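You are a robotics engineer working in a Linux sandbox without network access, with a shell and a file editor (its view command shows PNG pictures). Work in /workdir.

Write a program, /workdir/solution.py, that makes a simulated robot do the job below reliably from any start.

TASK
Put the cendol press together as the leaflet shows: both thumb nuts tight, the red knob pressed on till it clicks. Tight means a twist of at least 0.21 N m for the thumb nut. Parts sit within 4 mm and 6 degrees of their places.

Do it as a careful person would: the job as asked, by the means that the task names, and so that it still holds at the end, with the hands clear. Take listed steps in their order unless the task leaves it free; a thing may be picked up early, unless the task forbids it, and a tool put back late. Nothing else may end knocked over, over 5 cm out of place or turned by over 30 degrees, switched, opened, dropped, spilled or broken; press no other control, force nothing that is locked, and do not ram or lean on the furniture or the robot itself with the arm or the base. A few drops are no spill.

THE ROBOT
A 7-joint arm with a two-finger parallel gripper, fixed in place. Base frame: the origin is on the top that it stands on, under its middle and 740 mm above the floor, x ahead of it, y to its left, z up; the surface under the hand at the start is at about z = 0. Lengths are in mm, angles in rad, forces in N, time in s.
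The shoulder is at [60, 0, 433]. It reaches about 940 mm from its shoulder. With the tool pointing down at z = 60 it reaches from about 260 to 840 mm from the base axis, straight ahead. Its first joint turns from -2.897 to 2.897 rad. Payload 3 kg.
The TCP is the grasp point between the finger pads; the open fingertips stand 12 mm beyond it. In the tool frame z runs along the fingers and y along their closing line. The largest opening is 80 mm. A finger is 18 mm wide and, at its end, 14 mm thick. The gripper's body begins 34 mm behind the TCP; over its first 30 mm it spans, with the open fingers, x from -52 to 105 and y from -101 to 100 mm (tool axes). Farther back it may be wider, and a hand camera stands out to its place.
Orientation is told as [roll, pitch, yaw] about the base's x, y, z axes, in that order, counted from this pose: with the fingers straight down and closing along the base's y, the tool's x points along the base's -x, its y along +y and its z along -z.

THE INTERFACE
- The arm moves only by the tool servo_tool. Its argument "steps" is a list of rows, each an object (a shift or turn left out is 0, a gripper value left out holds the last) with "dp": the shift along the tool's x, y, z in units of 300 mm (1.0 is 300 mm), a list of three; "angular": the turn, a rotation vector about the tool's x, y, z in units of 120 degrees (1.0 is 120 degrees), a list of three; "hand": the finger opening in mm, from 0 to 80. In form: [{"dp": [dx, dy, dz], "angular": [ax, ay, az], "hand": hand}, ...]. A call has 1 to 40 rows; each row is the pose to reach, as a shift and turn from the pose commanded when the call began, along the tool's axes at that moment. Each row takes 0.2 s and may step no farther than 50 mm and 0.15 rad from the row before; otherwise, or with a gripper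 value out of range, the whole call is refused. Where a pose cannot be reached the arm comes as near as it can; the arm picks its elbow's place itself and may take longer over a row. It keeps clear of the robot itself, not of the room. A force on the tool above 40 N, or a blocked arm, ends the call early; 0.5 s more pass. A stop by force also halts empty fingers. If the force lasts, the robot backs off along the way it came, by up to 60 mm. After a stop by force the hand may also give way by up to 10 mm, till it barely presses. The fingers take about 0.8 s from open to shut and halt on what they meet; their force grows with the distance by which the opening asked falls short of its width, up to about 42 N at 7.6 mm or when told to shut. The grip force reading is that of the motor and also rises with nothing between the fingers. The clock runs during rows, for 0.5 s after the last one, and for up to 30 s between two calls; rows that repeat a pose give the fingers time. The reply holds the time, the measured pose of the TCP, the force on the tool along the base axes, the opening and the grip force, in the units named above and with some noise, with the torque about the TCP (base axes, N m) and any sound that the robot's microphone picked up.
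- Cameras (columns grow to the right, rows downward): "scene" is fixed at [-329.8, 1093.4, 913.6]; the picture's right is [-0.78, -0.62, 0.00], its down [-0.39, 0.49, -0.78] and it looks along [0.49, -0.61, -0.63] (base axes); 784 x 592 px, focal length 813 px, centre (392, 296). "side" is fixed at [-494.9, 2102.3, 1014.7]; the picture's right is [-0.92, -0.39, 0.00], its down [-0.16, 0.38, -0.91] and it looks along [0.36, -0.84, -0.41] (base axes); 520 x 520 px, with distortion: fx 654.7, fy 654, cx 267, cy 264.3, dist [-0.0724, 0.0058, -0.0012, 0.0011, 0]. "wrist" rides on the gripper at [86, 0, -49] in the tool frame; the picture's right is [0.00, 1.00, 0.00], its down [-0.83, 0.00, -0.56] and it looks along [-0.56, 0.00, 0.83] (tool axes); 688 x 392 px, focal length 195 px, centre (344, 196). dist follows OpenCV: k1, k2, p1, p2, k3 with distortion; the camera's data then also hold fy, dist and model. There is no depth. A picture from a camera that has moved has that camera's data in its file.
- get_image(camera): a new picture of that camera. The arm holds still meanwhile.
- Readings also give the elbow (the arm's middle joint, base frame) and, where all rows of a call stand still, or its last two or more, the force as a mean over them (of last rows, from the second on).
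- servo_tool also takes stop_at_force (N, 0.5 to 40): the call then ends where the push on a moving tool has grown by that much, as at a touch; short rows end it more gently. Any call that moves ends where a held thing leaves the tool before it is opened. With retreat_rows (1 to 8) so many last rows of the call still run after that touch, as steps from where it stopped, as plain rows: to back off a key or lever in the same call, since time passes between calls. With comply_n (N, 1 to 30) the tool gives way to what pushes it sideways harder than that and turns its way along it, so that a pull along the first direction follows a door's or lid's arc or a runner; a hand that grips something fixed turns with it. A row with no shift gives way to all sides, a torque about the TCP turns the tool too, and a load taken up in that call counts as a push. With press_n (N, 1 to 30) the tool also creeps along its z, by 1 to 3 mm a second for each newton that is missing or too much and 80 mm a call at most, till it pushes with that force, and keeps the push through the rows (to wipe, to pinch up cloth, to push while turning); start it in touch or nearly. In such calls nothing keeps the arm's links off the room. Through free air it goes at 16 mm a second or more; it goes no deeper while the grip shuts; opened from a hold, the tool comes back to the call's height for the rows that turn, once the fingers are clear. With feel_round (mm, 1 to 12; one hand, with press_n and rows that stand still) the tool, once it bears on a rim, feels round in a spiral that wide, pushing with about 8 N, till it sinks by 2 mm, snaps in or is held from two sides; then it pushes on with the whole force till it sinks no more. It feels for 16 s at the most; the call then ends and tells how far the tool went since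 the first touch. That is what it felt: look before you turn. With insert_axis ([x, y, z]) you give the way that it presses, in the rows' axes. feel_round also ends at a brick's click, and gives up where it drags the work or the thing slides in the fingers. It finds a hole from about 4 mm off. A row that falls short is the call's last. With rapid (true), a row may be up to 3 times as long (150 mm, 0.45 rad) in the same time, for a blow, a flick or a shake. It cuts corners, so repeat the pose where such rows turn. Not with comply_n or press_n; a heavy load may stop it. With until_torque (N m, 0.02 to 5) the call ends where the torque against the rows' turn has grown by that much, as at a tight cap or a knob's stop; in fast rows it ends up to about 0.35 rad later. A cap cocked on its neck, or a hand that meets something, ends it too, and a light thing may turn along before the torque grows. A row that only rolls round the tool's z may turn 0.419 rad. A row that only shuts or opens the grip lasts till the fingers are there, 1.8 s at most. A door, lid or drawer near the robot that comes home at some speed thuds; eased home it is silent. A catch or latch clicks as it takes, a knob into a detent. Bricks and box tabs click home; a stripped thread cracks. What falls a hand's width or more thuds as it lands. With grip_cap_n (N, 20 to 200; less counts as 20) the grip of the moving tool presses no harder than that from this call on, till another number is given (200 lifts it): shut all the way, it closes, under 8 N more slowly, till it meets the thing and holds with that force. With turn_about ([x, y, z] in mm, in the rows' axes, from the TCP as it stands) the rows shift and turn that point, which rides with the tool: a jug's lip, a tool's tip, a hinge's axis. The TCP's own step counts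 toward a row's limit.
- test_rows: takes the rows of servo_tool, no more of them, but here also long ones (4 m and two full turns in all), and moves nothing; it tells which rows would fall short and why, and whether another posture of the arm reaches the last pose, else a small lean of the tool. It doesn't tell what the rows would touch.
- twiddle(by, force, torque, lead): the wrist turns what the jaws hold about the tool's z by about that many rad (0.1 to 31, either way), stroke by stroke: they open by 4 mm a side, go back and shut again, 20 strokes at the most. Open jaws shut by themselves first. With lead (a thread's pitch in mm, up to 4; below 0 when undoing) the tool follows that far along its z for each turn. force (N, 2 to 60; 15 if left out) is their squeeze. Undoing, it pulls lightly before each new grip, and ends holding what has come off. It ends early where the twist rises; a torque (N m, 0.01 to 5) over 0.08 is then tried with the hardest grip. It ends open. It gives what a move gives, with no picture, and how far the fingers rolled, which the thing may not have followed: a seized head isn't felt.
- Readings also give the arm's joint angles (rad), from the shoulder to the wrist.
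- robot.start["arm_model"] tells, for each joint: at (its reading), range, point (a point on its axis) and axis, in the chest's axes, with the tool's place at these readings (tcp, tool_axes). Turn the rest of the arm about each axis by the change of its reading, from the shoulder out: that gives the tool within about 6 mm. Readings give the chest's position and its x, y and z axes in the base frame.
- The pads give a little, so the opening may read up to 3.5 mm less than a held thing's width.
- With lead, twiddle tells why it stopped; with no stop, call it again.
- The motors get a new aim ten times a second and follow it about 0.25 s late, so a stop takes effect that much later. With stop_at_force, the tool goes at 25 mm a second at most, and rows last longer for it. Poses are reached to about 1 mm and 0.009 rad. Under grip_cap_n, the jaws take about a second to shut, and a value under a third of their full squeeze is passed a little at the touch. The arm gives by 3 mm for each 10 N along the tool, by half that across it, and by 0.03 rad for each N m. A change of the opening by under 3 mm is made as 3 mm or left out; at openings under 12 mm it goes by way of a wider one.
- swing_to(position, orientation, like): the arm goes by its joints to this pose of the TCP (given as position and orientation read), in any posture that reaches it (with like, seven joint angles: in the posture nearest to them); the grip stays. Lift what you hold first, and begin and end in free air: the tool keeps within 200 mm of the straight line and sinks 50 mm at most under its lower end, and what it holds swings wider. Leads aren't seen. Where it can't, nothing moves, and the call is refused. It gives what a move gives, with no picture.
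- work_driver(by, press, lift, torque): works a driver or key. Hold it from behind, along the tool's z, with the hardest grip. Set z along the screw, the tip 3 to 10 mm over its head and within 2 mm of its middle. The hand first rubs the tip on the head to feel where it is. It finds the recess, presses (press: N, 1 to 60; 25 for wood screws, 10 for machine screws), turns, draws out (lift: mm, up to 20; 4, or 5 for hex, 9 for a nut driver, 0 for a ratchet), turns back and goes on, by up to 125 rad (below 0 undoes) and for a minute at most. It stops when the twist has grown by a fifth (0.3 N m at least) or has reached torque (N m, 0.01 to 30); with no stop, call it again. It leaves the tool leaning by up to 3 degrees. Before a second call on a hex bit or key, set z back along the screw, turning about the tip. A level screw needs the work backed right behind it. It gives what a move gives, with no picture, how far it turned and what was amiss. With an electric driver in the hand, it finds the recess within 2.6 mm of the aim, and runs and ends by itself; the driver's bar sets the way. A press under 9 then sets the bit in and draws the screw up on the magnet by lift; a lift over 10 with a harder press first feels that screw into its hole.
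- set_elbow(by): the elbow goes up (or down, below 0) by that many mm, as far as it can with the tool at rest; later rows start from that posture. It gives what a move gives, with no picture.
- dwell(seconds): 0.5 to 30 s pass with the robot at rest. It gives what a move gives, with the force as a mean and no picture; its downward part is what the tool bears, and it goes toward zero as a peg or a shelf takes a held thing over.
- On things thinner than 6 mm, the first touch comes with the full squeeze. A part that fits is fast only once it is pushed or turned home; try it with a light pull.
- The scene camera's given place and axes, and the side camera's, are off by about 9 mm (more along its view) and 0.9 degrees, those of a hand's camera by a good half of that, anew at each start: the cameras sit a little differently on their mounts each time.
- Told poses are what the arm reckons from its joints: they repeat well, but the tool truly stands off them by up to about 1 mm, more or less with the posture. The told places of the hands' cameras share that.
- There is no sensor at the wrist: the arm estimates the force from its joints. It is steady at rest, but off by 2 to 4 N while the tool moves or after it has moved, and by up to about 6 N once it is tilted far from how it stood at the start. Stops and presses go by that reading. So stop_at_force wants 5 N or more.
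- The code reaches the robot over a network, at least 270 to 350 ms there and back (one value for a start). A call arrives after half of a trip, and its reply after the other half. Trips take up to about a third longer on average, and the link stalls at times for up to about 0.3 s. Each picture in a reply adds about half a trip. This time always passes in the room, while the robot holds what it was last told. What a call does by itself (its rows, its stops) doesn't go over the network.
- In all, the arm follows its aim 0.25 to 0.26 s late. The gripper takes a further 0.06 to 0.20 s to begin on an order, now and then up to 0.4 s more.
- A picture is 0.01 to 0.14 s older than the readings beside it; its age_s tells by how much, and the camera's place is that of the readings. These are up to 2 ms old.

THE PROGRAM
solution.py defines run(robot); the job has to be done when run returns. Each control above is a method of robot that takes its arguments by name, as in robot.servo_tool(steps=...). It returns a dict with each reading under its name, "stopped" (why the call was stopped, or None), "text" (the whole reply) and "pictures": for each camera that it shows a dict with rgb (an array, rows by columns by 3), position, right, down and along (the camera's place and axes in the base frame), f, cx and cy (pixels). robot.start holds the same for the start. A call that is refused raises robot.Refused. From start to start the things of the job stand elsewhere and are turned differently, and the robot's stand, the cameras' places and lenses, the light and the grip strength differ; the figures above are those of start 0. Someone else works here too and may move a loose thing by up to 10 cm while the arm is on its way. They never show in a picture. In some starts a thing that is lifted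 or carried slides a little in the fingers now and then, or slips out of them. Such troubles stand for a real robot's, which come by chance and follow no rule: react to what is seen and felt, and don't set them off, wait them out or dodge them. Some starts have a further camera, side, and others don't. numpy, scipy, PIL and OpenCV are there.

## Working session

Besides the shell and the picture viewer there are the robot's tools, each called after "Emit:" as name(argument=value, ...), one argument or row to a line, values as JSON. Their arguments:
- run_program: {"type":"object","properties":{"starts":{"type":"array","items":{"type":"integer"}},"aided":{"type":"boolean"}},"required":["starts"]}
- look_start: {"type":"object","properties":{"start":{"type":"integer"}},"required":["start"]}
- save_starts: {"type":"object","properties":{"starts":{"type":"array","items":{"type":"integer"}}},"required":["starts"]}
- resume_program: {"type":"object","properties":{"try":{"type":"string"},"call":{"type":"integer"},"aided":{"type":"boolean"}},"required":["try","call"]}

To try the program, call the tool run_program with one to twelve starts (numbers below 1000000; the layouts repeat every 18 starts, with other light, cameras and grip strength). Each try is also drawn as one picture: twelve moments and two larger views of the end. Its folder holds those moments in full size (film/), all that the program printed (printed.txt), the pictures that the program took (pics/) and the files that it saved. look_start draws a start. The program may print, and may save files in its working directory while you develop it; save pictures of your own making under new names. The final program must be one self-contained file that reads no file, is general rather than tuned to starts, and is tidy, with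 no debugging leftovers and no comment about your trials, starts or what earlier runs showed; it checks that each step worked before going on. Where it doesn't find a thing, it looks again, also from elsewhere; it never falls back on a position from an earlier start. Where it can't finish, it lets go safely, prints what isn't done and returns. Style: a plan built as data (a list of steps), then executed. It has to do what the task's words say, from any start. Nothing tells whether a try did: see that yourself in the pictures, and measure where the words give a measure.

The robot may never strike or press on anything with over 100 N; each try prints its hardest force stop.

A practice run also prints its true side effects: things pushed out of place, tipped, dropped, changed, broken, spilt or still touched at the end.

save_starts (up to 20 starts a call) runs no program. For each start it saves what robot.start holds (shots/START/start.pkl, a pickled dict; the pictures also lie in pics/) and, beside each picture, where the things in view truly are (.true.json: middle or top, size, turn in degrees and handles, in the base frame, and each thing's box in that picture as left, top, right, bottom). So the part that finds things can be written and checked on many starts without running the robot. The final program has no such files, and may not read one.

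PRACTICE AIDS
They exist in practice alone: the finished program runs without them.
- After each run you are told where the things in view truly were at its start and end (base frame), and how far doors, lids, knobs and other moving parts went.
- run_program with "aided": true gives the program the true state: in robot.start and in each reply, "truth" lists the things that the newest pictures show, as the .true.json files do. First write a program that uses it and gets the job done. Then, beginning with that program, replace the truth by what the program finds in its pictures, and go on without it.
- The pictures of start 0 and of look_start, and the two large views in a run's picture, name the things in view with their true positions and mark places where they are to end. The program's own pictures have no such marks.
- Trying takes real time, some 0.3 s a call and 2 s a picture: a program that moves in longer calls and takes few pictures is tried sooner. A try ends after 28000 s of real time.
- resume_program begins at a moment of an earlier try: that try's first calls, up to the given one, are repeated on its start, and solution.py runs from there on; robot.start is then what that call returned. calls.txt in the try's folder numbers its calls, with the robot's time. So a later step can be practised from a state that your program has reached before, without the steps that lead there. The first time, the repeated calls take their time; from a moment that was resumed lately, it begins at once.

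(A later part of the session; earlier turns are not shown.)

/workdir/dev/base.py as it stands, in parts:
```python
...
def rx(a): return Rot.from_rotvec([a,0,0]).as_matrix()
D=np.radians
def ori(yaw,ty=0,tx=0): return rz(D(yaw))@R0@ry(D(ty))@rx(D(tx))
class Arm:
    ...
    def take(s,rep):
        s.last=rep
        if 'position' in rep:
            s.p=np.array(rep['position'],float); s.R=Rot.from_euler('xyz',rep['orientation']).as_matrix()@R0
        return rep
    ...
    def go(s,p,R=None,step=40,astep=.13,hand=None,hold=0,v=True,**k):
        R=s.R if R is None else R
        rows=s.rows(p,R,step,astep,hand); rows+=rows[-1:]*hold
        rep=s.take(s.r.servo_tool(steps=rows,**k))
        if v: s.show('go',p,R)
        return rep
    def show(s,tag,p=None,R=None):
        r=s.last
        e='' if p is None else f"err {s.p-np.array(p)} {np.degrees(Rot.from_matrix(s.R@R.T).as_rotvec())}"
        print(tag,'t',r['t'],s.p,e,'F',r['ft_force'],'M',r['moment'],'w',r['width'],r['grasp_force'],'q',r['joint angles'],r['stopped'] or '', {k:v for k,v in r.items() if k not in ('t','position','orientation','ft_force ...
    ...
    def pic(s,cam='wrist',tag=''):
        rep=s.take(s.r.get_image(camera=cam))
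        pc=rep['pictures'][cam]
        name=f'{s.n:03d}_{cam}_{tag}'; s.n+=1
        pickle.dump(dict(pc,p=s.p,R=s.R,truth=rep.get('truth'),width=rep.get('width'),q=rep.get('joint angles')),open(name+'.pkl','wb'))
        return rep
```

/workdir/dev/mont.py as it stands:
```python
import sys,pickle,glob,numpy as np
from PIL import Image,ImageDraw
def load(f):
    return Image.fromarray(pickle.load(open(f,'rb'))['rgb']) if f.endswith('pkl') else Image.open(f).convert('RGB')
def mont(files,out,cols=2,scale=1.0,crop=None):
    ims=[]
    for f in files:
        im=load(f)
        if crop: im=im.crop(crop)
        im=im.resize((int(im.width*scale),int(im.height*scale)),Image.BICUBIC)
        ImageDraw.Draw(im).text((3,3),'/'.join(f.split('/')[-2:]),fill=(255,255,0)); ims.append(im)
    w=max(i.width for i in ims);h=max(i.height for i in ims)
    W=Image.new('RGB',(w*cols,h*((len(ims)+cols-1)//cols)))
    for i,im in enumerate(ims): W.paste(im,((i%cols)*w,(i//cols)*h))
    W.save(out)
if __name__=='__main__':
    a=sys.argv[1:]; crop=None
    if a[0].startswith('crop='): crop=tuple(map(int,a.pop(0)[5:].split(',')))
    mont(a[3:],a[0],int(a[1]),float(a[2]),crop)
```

```bash
cd /workdir; cut -c1-230 runs/003_start7/printed.txt | sed 's/{.*//' | sed -n 16,28p; ls runs/003_start7; python3 dev/mont.py v/m.png 3 1 runs/003_start7/01[5-9]*.pkl runs/003_start7/02[0-3]*.pkl;  python3 dev/mont.py v/m2.png 3 1 runs/003_start7/02[4-9]*.pkl runs/003_start7/03*.pkl runs/003_start7/009*.pkl
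```

```text
go t 50.1 [449.8 199.5 279.4] err [-0.2 -0.5 -0.6] [-0.17 -0.24  0.23] F [1.6, -1.8, -0.6] M [0.19, 0.11, -0.14] w 79.5 0.0 q [0.159, 0.0, 0.225, 2.489, 0.429, 0.84, 0.845]  
go t 54.0 [ 328.5 -199.7  279.5] err [-1.5  0.3 -0.5] [-0.04  0.04 -0.42] F [0.5, -1.9, 0.5] M [0.2, 0.22, -0.03] w 79.5 0.0 q [-0.367, -0.192, -0.3, 2.672, -0.012, 1.0, 0.15]  
go t 59.1 [ 263.7 -288.4   93.6] err [-0.07 -0.19 -0.53] [-0.45 -0.12 -0.49] F [-0.2, -1.1, -0.5] M [0.25, 0.06, -0.12] w 79.5 0.2 q [-0.855, 0.429, 0.054, 2.738, 0.677, -0.042, -0.689]  
go t 65.5 [ 327.3 -274.5   65. ] err [-1.11  0.34  0.54] [0.1  0.03 0.16] F [-0.7, -2.4, 1.4] M [0.04, -0.1, -0.32] w 79.5 0.0 q [-0.372, 0.688, -0.37, 2.253, 0.34, 0.878, -0.257]  
go t 71.3 [ 249.4 -234.9   97.7] err [-0.86  0.79 -0.2 ] [ 0.17 -0.02 -0.32] F [1.1, -1.8, 1.2] M [0.17, 0.08, -0.06] w 79.5 0.0 q [-0.346, 0.538, -0.447, 2.482, 0.265, 0.902, -0.272]  
go t 76.9 [ 224.3 -210.3  136.5] err [-0.4  -0.17 -0.25] [0.09 0.09 0.19] F [1.4, -3.1, 1.4] M [-0.06, -0.11, -0.17] w 79.5 0.1 q [-0.309, 0.464, -0.497, 2.503, 0.171, 1.117, -0.229]  
go t 83.6 [480.7  28.6 224.8] err [-0.41 -0.93 -0.56] [ 0.14 -0.17 -0.47] F [0.0, -0.7, -0.1] M [0.13, 0.1, -0.06] w 79.5 0.0 q [0.234, 0.18, -0.093, 2.403, -0.246, 0.932, -0.367]  
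go t 89.0 [536.5 -66.1 201.8] err [ 0.74  0.5  -0.08] [0.4 0.  0. ] F [-0.3, -1.4, -0.3] M [0.33, 0.09, -0.03] w 79.5 0.0 q [0.058, 0.243, -0.183, 2.461, 0.119, 0.445, -0.225]  
go t 95.8 [482.2 -19.1 211.2] err [-0.4  -0.46 -0.1 ] [ 0.28 -0.11 -0.26] F [0.4, -1.2, 0.6] M [0.1, -0.02, 0.04] w 79.5 0.0 q [0.026, 0.115, -0.129, 2.585, 0.698, 0.592, -2.285]  
go t 101.3 [428.1  82.9 211.2] err [ 0.31  0.51 -0.1 ] [0.01 0.16 0.15] F [-0.1, -0.1, -0.6] M [0.15, 0.18, 0.01] w 79.5 0.0 q [0.325, 0.023, 0.073, 2.779, 1.499, 0.101, -1.785]  
go t 107.4 [477.4 178.7  70.9] err [-1.16  0.3  -0.39] [0.29 0.12 0.4 ] F [-0.3, -0.8, 0.1] M [0.17, 0.05, 0.07] w 79.5 0.0 q [0.185, 0.597, 0.124, 2.428, -0.494, 0.136, 0.771]  
go t 115.1 [433.  183.7  50.1] err [-0.14  0.28 -0.26] [-0.2   0.08  0.02] F [-1.1, 1.3, -1.2] M [-0.17, 0.06, 0.06] w 79.5 0.0 q [-1.67, -0.899, 2.464, 2.552, 0.017, -0.073, 1.745]  
go t 121.7 [531.9 240.9  42.4] err [0.76 0.48 0.04] [ 0.17 -0.04 -0.12] F [0.0, 1.8, -1.6] M [-0.12, 0.0, 0.13] w 79.5 0.2 q [-1.806, -1.002, 2.491, 2.194, 0.141, 0.131, 1.573]  
000_wrist_cal.pkl
001_wrist_cal.pkl
002_wrist_cal.pkl
003_wrist_cal.pkl
004_wrist_cal.pkl
005_wrist_cal.pkl
006_wrist_cal.pkl
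007_wrist_f60.pkl
008_wrist_f40.pkl
009_wrist_f20.pkl
010_wrist_f0.pkl
011_wrist_f80.pkl
012_wrist_cal.pkl
013_wrist_cal.pkl
014_wrist_cal.pkl
015_wrist_nut.pkl
016_wrist_nut.pkl
017_wrist_plate.pkl
018_wrist_yoke.pkl
019_wrist_base.pkl
020_wrist_rod.pkl
021_wrist_rod.pkl
022_wrist_rod.pkl
023_wrist_knob.pkl
024_wrist_knob.pkl
025_wrist_lid.pkl
026_wrist_lid.pkl
027_wrist_sieve.pkl
028_wrist_sieve.pkl
029_wrist_barrel.pkl
030_wrist_plunger.pkl
031_wrist_bowl.pkl
calls.txt
film
film.png
pics
printed.txt
solution.py
```

View /workdir/v/m.png

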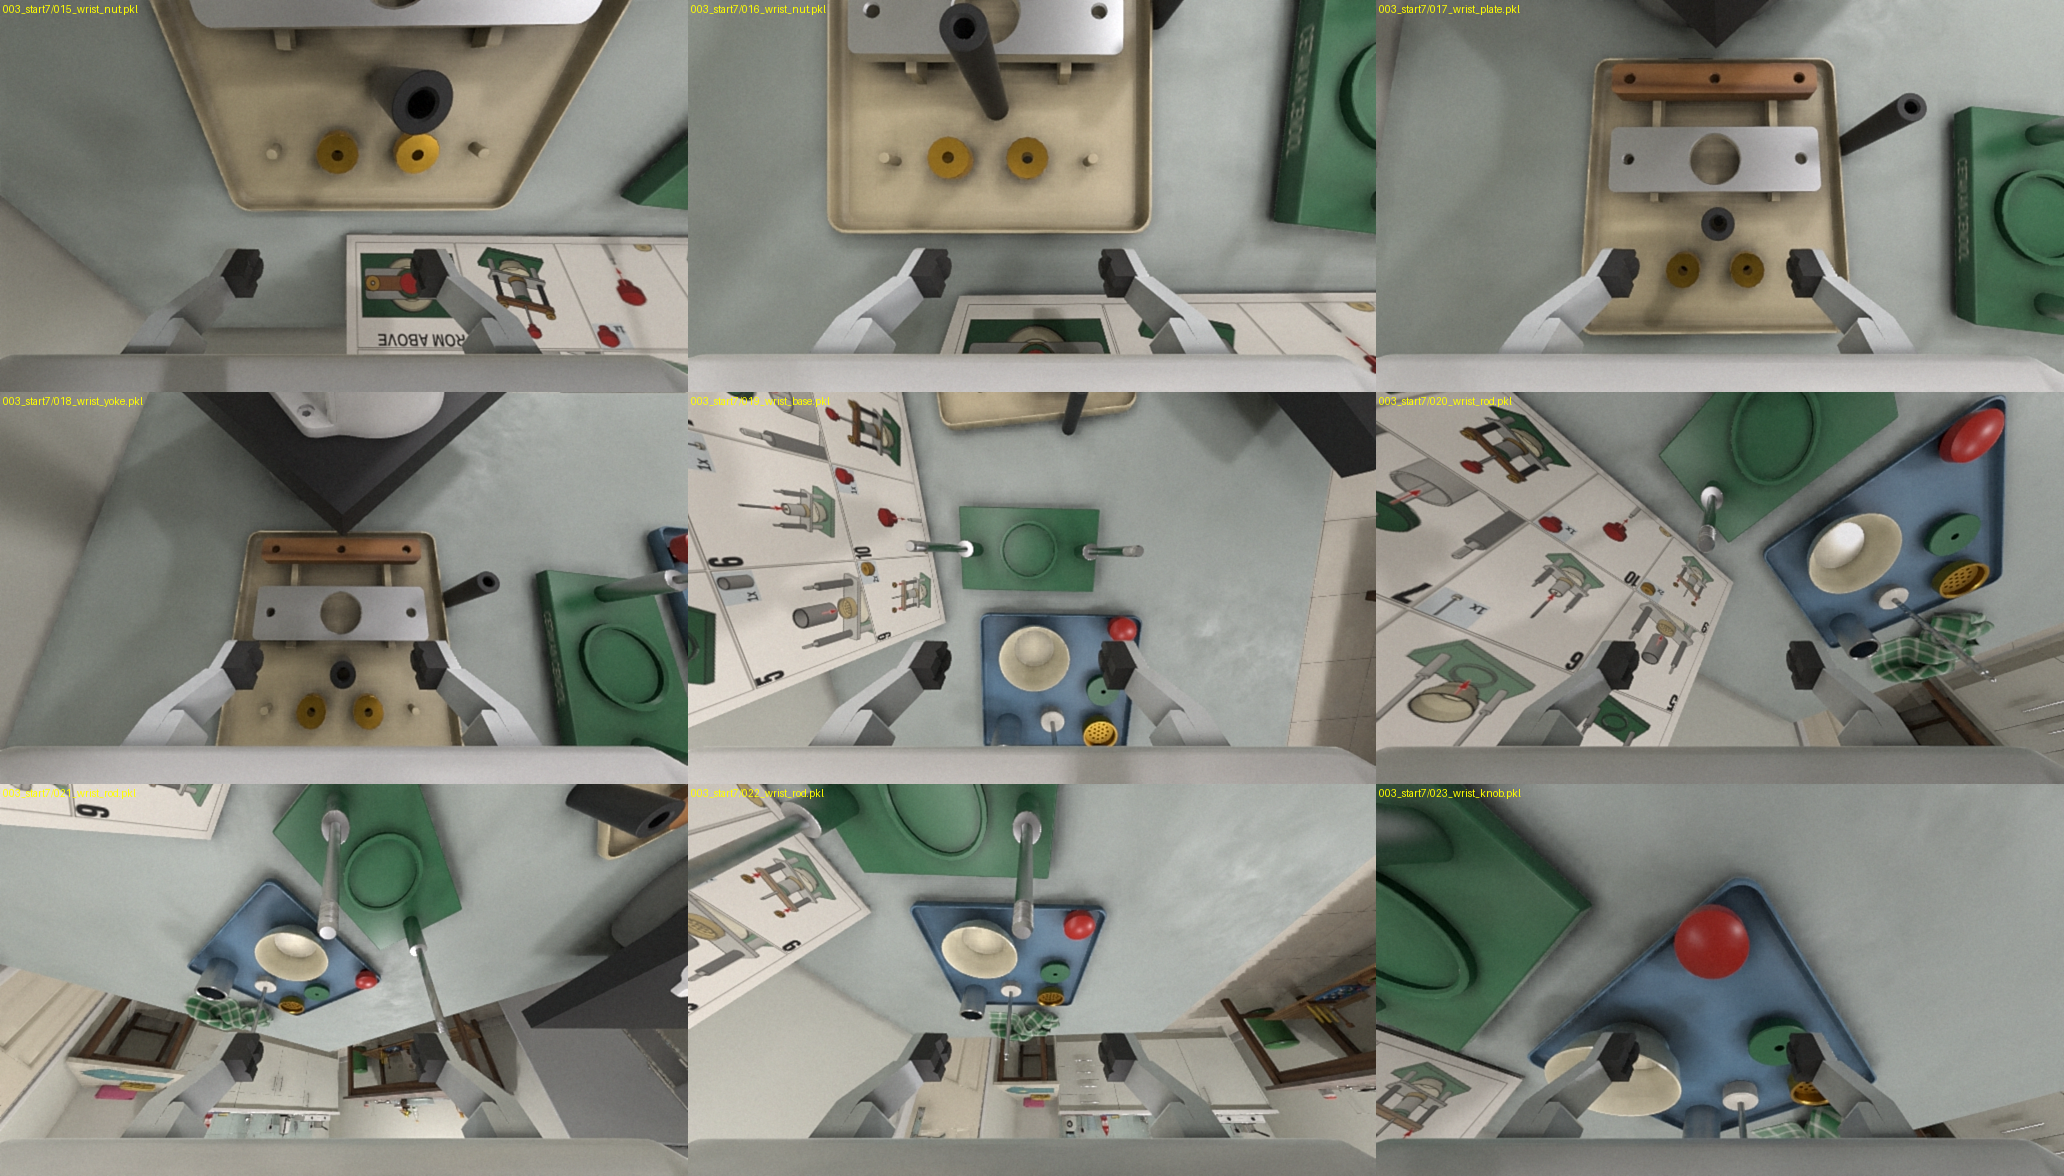

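View /workdir/v/m2.png

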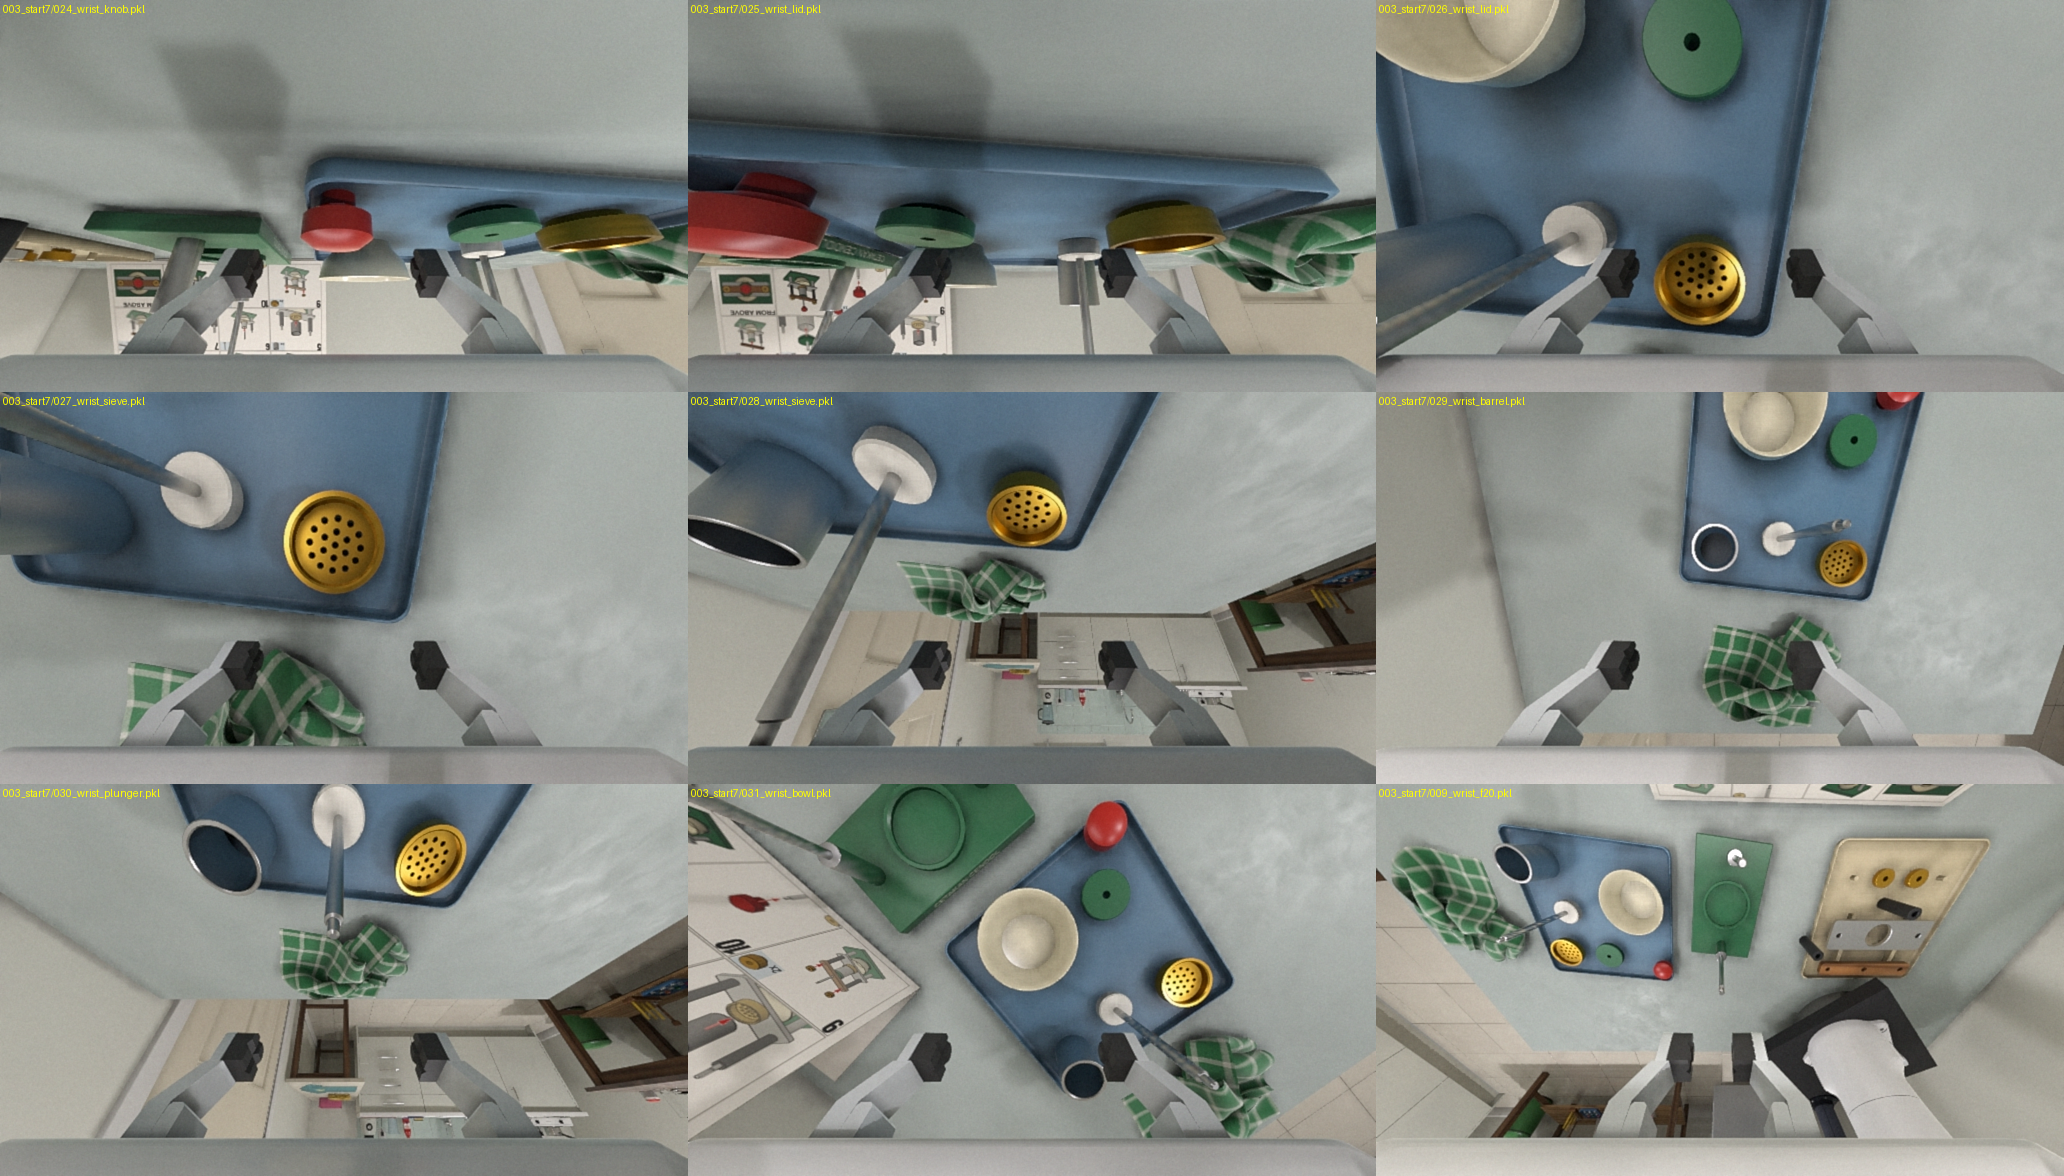

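```bash
cd /workdir && cat > dev/ba.py <<'E'
import pickle,glob,sys,numpy as np,cv2
from scipy.spatial.transform import Rotation as Rot
from scipy.optimize import least_squares
np.set_printoptions(precision=3,suppress=True,linewidth=170)
def cam(v,c):
    R=np.array([v['right'],v['down'],v['along']]).T
    u,_,w=np.linalg.svd(R);R=u@w
    return np.array(v['position'])+R@c[:3],R@Rot.from_rotvec(c[3:6]).as_matrix()
def rays(v,c,uv):
    C,R=cam(v,c);f=v['f']*(1+(c[6] if len(c)>6 else 0))
    x=np.c_[(uv[:,0]+.5-v['cx'])/f,(uv[:,1]+.5-v['cy'])/f]
    if len(c)>7: x=x*(1+c[7]*(x**2).sum(1))[:,None]
    d=np.c_[x,np.ones(len(uv))]@R.T
    return C,d/np.linalg.norm(d,axis=1)[:,None]
def feats(v):
    C,R=cam(v,np.zeros(6));s=1.0
    xs,ys=np.meshgrid(np.arange(0,900,s),np.arange(-600,800,s))
    P=(np.stack([xs,ys,np.full_like(xs,15)],-1)-C)@R
    mx=(P[...,0]/P[...,2]*v['f']+v['cx']-.5).astype('f4');my=(P[...,1]/P[...,2]*v['f']+v['cy']-.5).astype('f4')
    ok=(P[...,2]>10)&(mx>4)&(mx<683)&(my>4)&(my<243)
    g=cv2.remap(cv2.cvtColor(v['rgb'],cv2.COLOR_RGB2GRAY),mx,my,cv2.INTER_CUBIC)
    k,d=cv2.SIFT_create(contrastThreshold=.03).detectAndCompute(g,ok.astype('u1')*255)
    q=np.array([x.pt for x in k])-.25;W=np.c_[q[:,0]*s,q[:,1]*s-600,np.full(len(q),15)]
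    P=(W-C)@R
    return np.c_[P[:,0]/P[:,2]*v['f']+v['cx']-.5,P[:,1]/P[:,2]*v['f']+v['cy']-.5],d
if __name__=='__main__':
    V=[pickle.load(open(f,'rb')) for f in sorted(glob.glob(sys.argv[1]+'/*wrist*.pkl')) if '_f' not in f.split('/')[-1]]
    for v in V[:8]:
        R=np.array([v['right'],v['down'],v['along']]).T
        print(v['R'].T@(v['position']-v['p']),np.degrees(Rot.from_matrix(v['R'].T@R).as_euler('zyx')))
    F=[feats(v) for v in V];M=[]
    def epi(c,i,j,a,b):
        C1,d1=rays(V[i],c,a);C2,d2=rays(V[j],c,b)
        n=np.cross(d1,d2);nn=np.linalg.norm(n,axis=1);B=C2-C1
        t1=(np.cross(B,d2)*n).sum(1)/nn**2;t2=(np.cross(B,d1)*n).sum(1)/nn**2
        return (n@B)/nn/np.hypot(t1,t2)*195, C1+d1*t1[:,None]
    for i in range(len(V)):
        for j in range(i):
            m=[a for a,b in cv2.BFMatcher().knnMatch(F[i][1],F[j][1],k=2) if a.distance<.7*b.distance]
            if len(m)<10: continue
            a=F[i][0][[x.queryIdx for x in m]];b=F[j][0][[x.trainIdx for x in m]]
            e,X=epi(np.zeros(6),i,j,a,b);ok=(abs(e)<6)&(X[:,2]>-40)&(X[:,2]<150)
            if ok.sum()>8: M.append((i,j,a[ok],b[ok]))
    for n in (8,7,6):
        r=least_squares(lambda c:np.concatenate([epi(c,*m)[0] for m in M]),np.zeros(n),loss='cauchy',f_scale=.4,x_scale=[1,1,1,.005,.005,.005,.01,.01][:n])
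        print(r.x[:3],np.degrees(r.x[3:6]),r.x[6:],len(r.fun),np.median(abs(r.fun)))
    np.save(sys.argv[1]+'/cal.npy',r.x)
E
python3 dev/ba.py runs/003_start7
```

```text
[ 85.522  -0.626 -49.108] [ 90.073 -34.281   0.083]
[ 85.233  -0.548 -49.039] [ 90.022 -34.261   0.06 ]
[ 85.364  -0.491 -48.886] [ 90.044 -34.183   0.029]
[ 85.203  -0.728 -49.169] [ 90.054 -34.187   0.088]
[ 85.253  -0.337 -49.643] [ 90.031 -34.085   0.103]
[ 85.527  -0.504 -49.329] [ 89.949 -34.321   0.004]
[ 85.209  -0.595 -49.2  ] [ 90.054 -34.138  -0.008]
[ 85.186  -0.603 -48.995] [ 89.908 -34.351  -0.045]
[ 4.527  4.098 -4.381] [ 0.037 -0.005 -0.046] [-0.001 -0.   ] 4439 0.16518010971386904
[ 4.527  4.097 -4.378] [ 0.037 -0.005 -0.046] [-0.001] 4439 0.1652336785025718
[ 4.517  4.083 -4.584] [ 0.035 -0.003 -0.046] [] 4439 0.16272075510567982
```

```bash
cd /workdir && cat > dev/ortho.py <<'E'
import sys; sys.path.insert(0,'/workdir/dev')
from ba import *
from PIL import Image,ImageDraw
def plane(v,c,O,U,W,ru,rw,s=6,grid=10,tag=''):
    C,R=cam(v,c)
    us=np.arange(ru[0],ru[1],1/s);ws=np.arange(rw[1],rw[0],-1/s)
    X=np.array(O,float)+us[None,:,None]*np.array(U)+ws[:,None,None]*np.array(W)
    P=(X-C)@R
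    mx=(P[...,0]/P[...,2]*v['f']+v['cx']-.5).astype('f4');my=(P[...,1]/P[...,2]*v['f']+v['cy']-.5).astype('f4')
    im=Image.fromarray(cv2.remap(v['rgb'],mx,my,cv2.INTER_CUBIC));d=ImageDraw.Draw(im)
    for u in range(int(np.ceil(ru[0]/grid))*grid,int(ru[1]),grid):
        d.text(((u-ru[0])*s-5,0),str(u),fill=(255,255,0))
        for w in range(int(np.ceil(rw[0]/grid))*grid,int(rw[1]),grid):
            x,y=(u-ru[0])*s,(rw[1]-w)*s;d.rectangle([x-1,y-1,x,y],fill=(255,0,255));d.text((0,y-5),str(w),fill=(255,255,0))
    d.text((20,15),tag,fill=(0,255,255))
    return im
def top(v,c,O,yaw,a,b,s=6,**k):
    t=np.radians(yaw);return plane(v,c,O,[np.cos(t),np.sin(t),0],[-np.sin(t),np.cos(t),0],(-a,a),(-b,b),s,**k)
def side(v,c,xy,a,z,s=6,**k):
    C,R=cam(v,c);d=np.array(xy)-C[:2];d/=np.linalg.norm(d)
    return plane(v,c,[*xy,0],[d[1],-d[0],0],[0,0,1],(-a,a),z,s,**k)
def pack(ims,out,W=1900):
    x=y=h=0;pos=[]
    for im in ims:
        if x+im.width>W: x=0;y+=h+4;h=0
        pos.append((x,y));x+=im.width+4;h=max(h,im.height)
    I=Image.new('RGB',(W,y+h))
    for im,p in zip(ims,pos): I.paste(im,p)
    I.save(out)
def L(run,n): return pickle.load(open(glob.glob(f'{run}/{n:03d}_*.pkl')[0],'rb'))
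E
cat > /tmp/a.py <<'E'
import sys; sys.path.insert(0,'/workdir/dev')
from ortho import *
r='runs/003_start7';c=np.load(r+'/cal.npy')
pack([top(L(r,17),c,[193,-179,27],-135,100,35,s=5),top(L(r,17),c,[141,-127,31],-135,100,25,s=4.3),
top(L(r,15),c,[242,-267,20],0,20,20,10,grid=5),top(L(r,15),c,[234,-216,78],0,15,15,12,grid=5),
side(L(r,24),c,[438,178],26,(-5,45),9,grid=5),side(L(r,25),c,[536,235],35,(-5,35),9,grid=5),side(L(r,25),c,[600,286],35,(-5,35),9,grid=5),
top(L(r,27),c,[600,286,25],0,35,35,7,grid=5),top(L(r,30),c,[700,161,64],0,30,30,7,grid=5),side(L(r,28),c,[636,208],14,(115,160),10,grid=5)],'v/m.png')
pack([top(L(r,19),c,[437,-8,16],-52,110,70,4),top(L(r,20),c,[437,-8,16],-52,110,70,4),top(L(r,19),c,[437,-8,178],-52,100,20,5),top(L(r,19),c,[437,-8,64],-52,100,20,4),
side(L(r,21),c,[483,-67],12,(145,190),12,grid=5),side(L(r,22),c,[391,51],12,(145,190),12,grid=5),side(L(r,30),c,[636,208],12,(120,165),12,grid=5),
side(L(r,24),c,[555,100],60,(-5,55),5),top(L(r,18),c,[120,-120,100],0,70,70,3),side(L(r,24),c,[391,51],30,(-5,100),5)],'v/m2.png')
E
python3 /tmp/a.py
```

```text
(no output)
```

View /workdir/v/m.png

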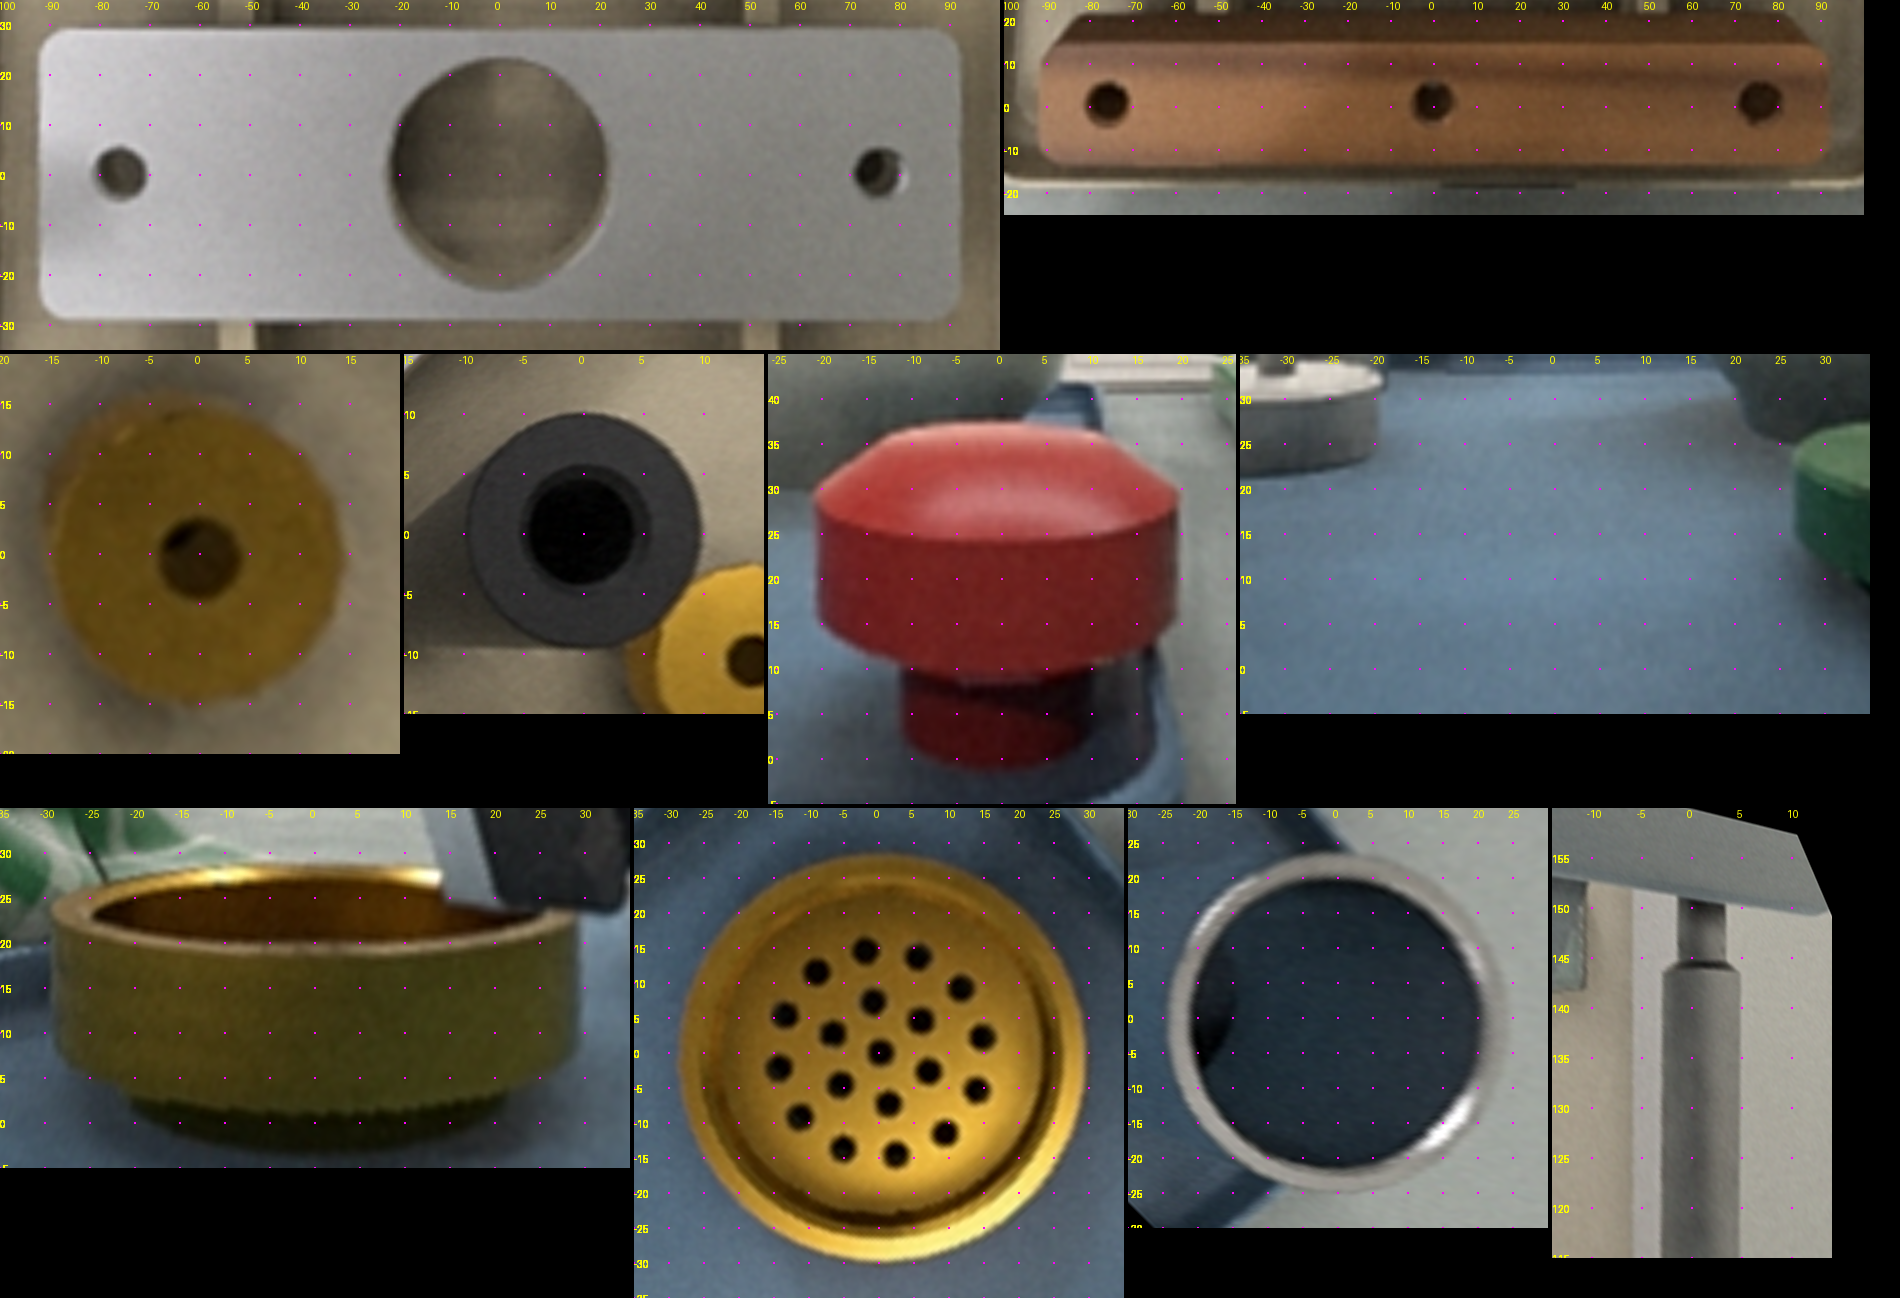

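View /workdir/v/m2.png

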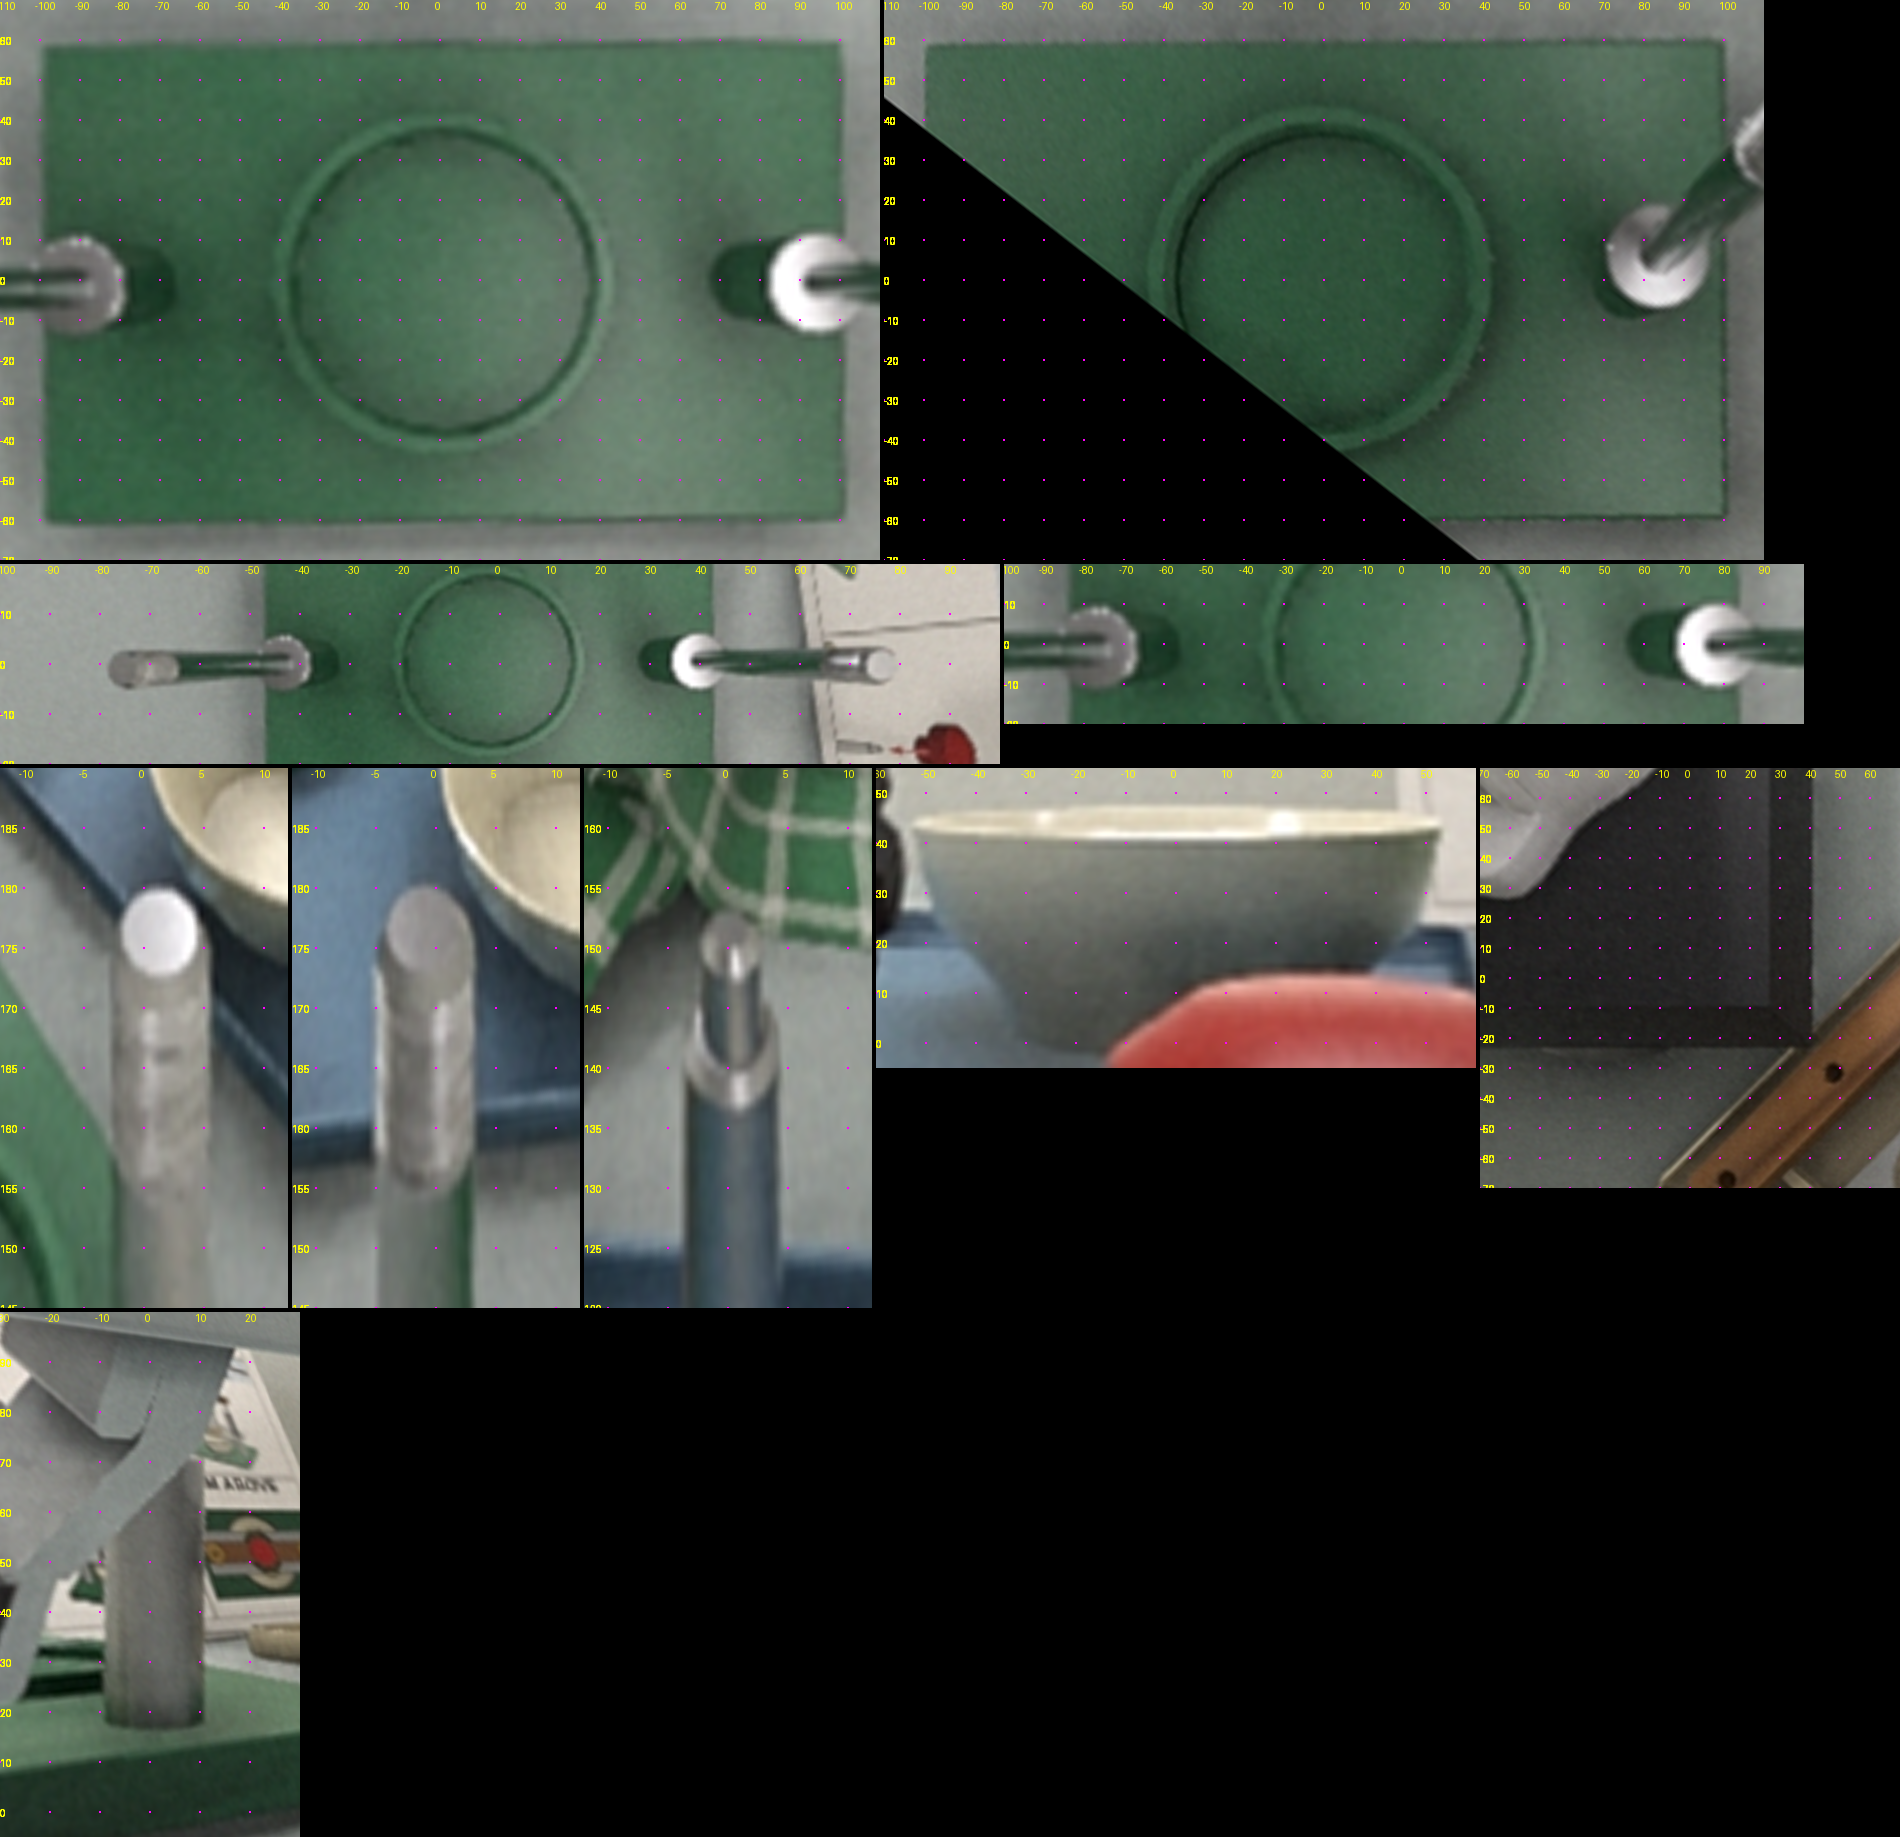

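```bash
cd /workdir && cat dev/base.py - > solution.py <<'E'
def run(robot):
    a=Arm(robot)
    c=robot.start['pictures']['scene']
    P=np.array([270,640,430.])
    d=P+np.array([0,-30,50])-c['position']; d/=np.linalg.norm(d)
    el=np.degrees(np.arcsin(-d[2]))
    print(el)
    T=rx(D(el))
    a.go(P,ori(0))
    for yaw in (0,90,180,270):
        a.go(P,T@ori(yaw)); a.pic('scene',f'h{yaw}')
    a.go(P,ori(180));a.go(P,ori(45))
    a.go([400,100,330],ori(0,34)); a.pic(tag='cal')
    a.go([380,-100,300],ori(0,44)); a.pic(tag='cal')
    a.go([380,250,330],ori(45,34)); a.pic(tag='cal')
    a.go([380,250,330],ori(100,0)); a.pic(tag='cal')
    a.go([380,250,330],ori(180,0)); a.pic(tag='cal')
    a.go([300,350,260],ori(90,0)); a.pic(tag='cal')
    # fine positioning
    for T in ([320,330,230],[320,330,200],[280,360,220]):
        R=ori(80)
        for i in range(4):
            a.go(T,R,hold=1)
        r=a.take(robot.dwell(seconds=1)); a.show('dwell',T,R)
        r=a.take(robot.dwell(seconds=1)); a.show('dwell',T,R)
    for i in range(8):
        a.take(robot.servo_tool(steps=[{'dp':[0,0,(k+1)/300]} for k in range(4)],stop_at_force=5)); a.show('down',T,R)
    for i in range(6):
        a.take(robot.servo_tool(steps=[{'dp':[.3/300,0,0]}])); a.show('x',T,R)
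E
```

```text
(no output)
```

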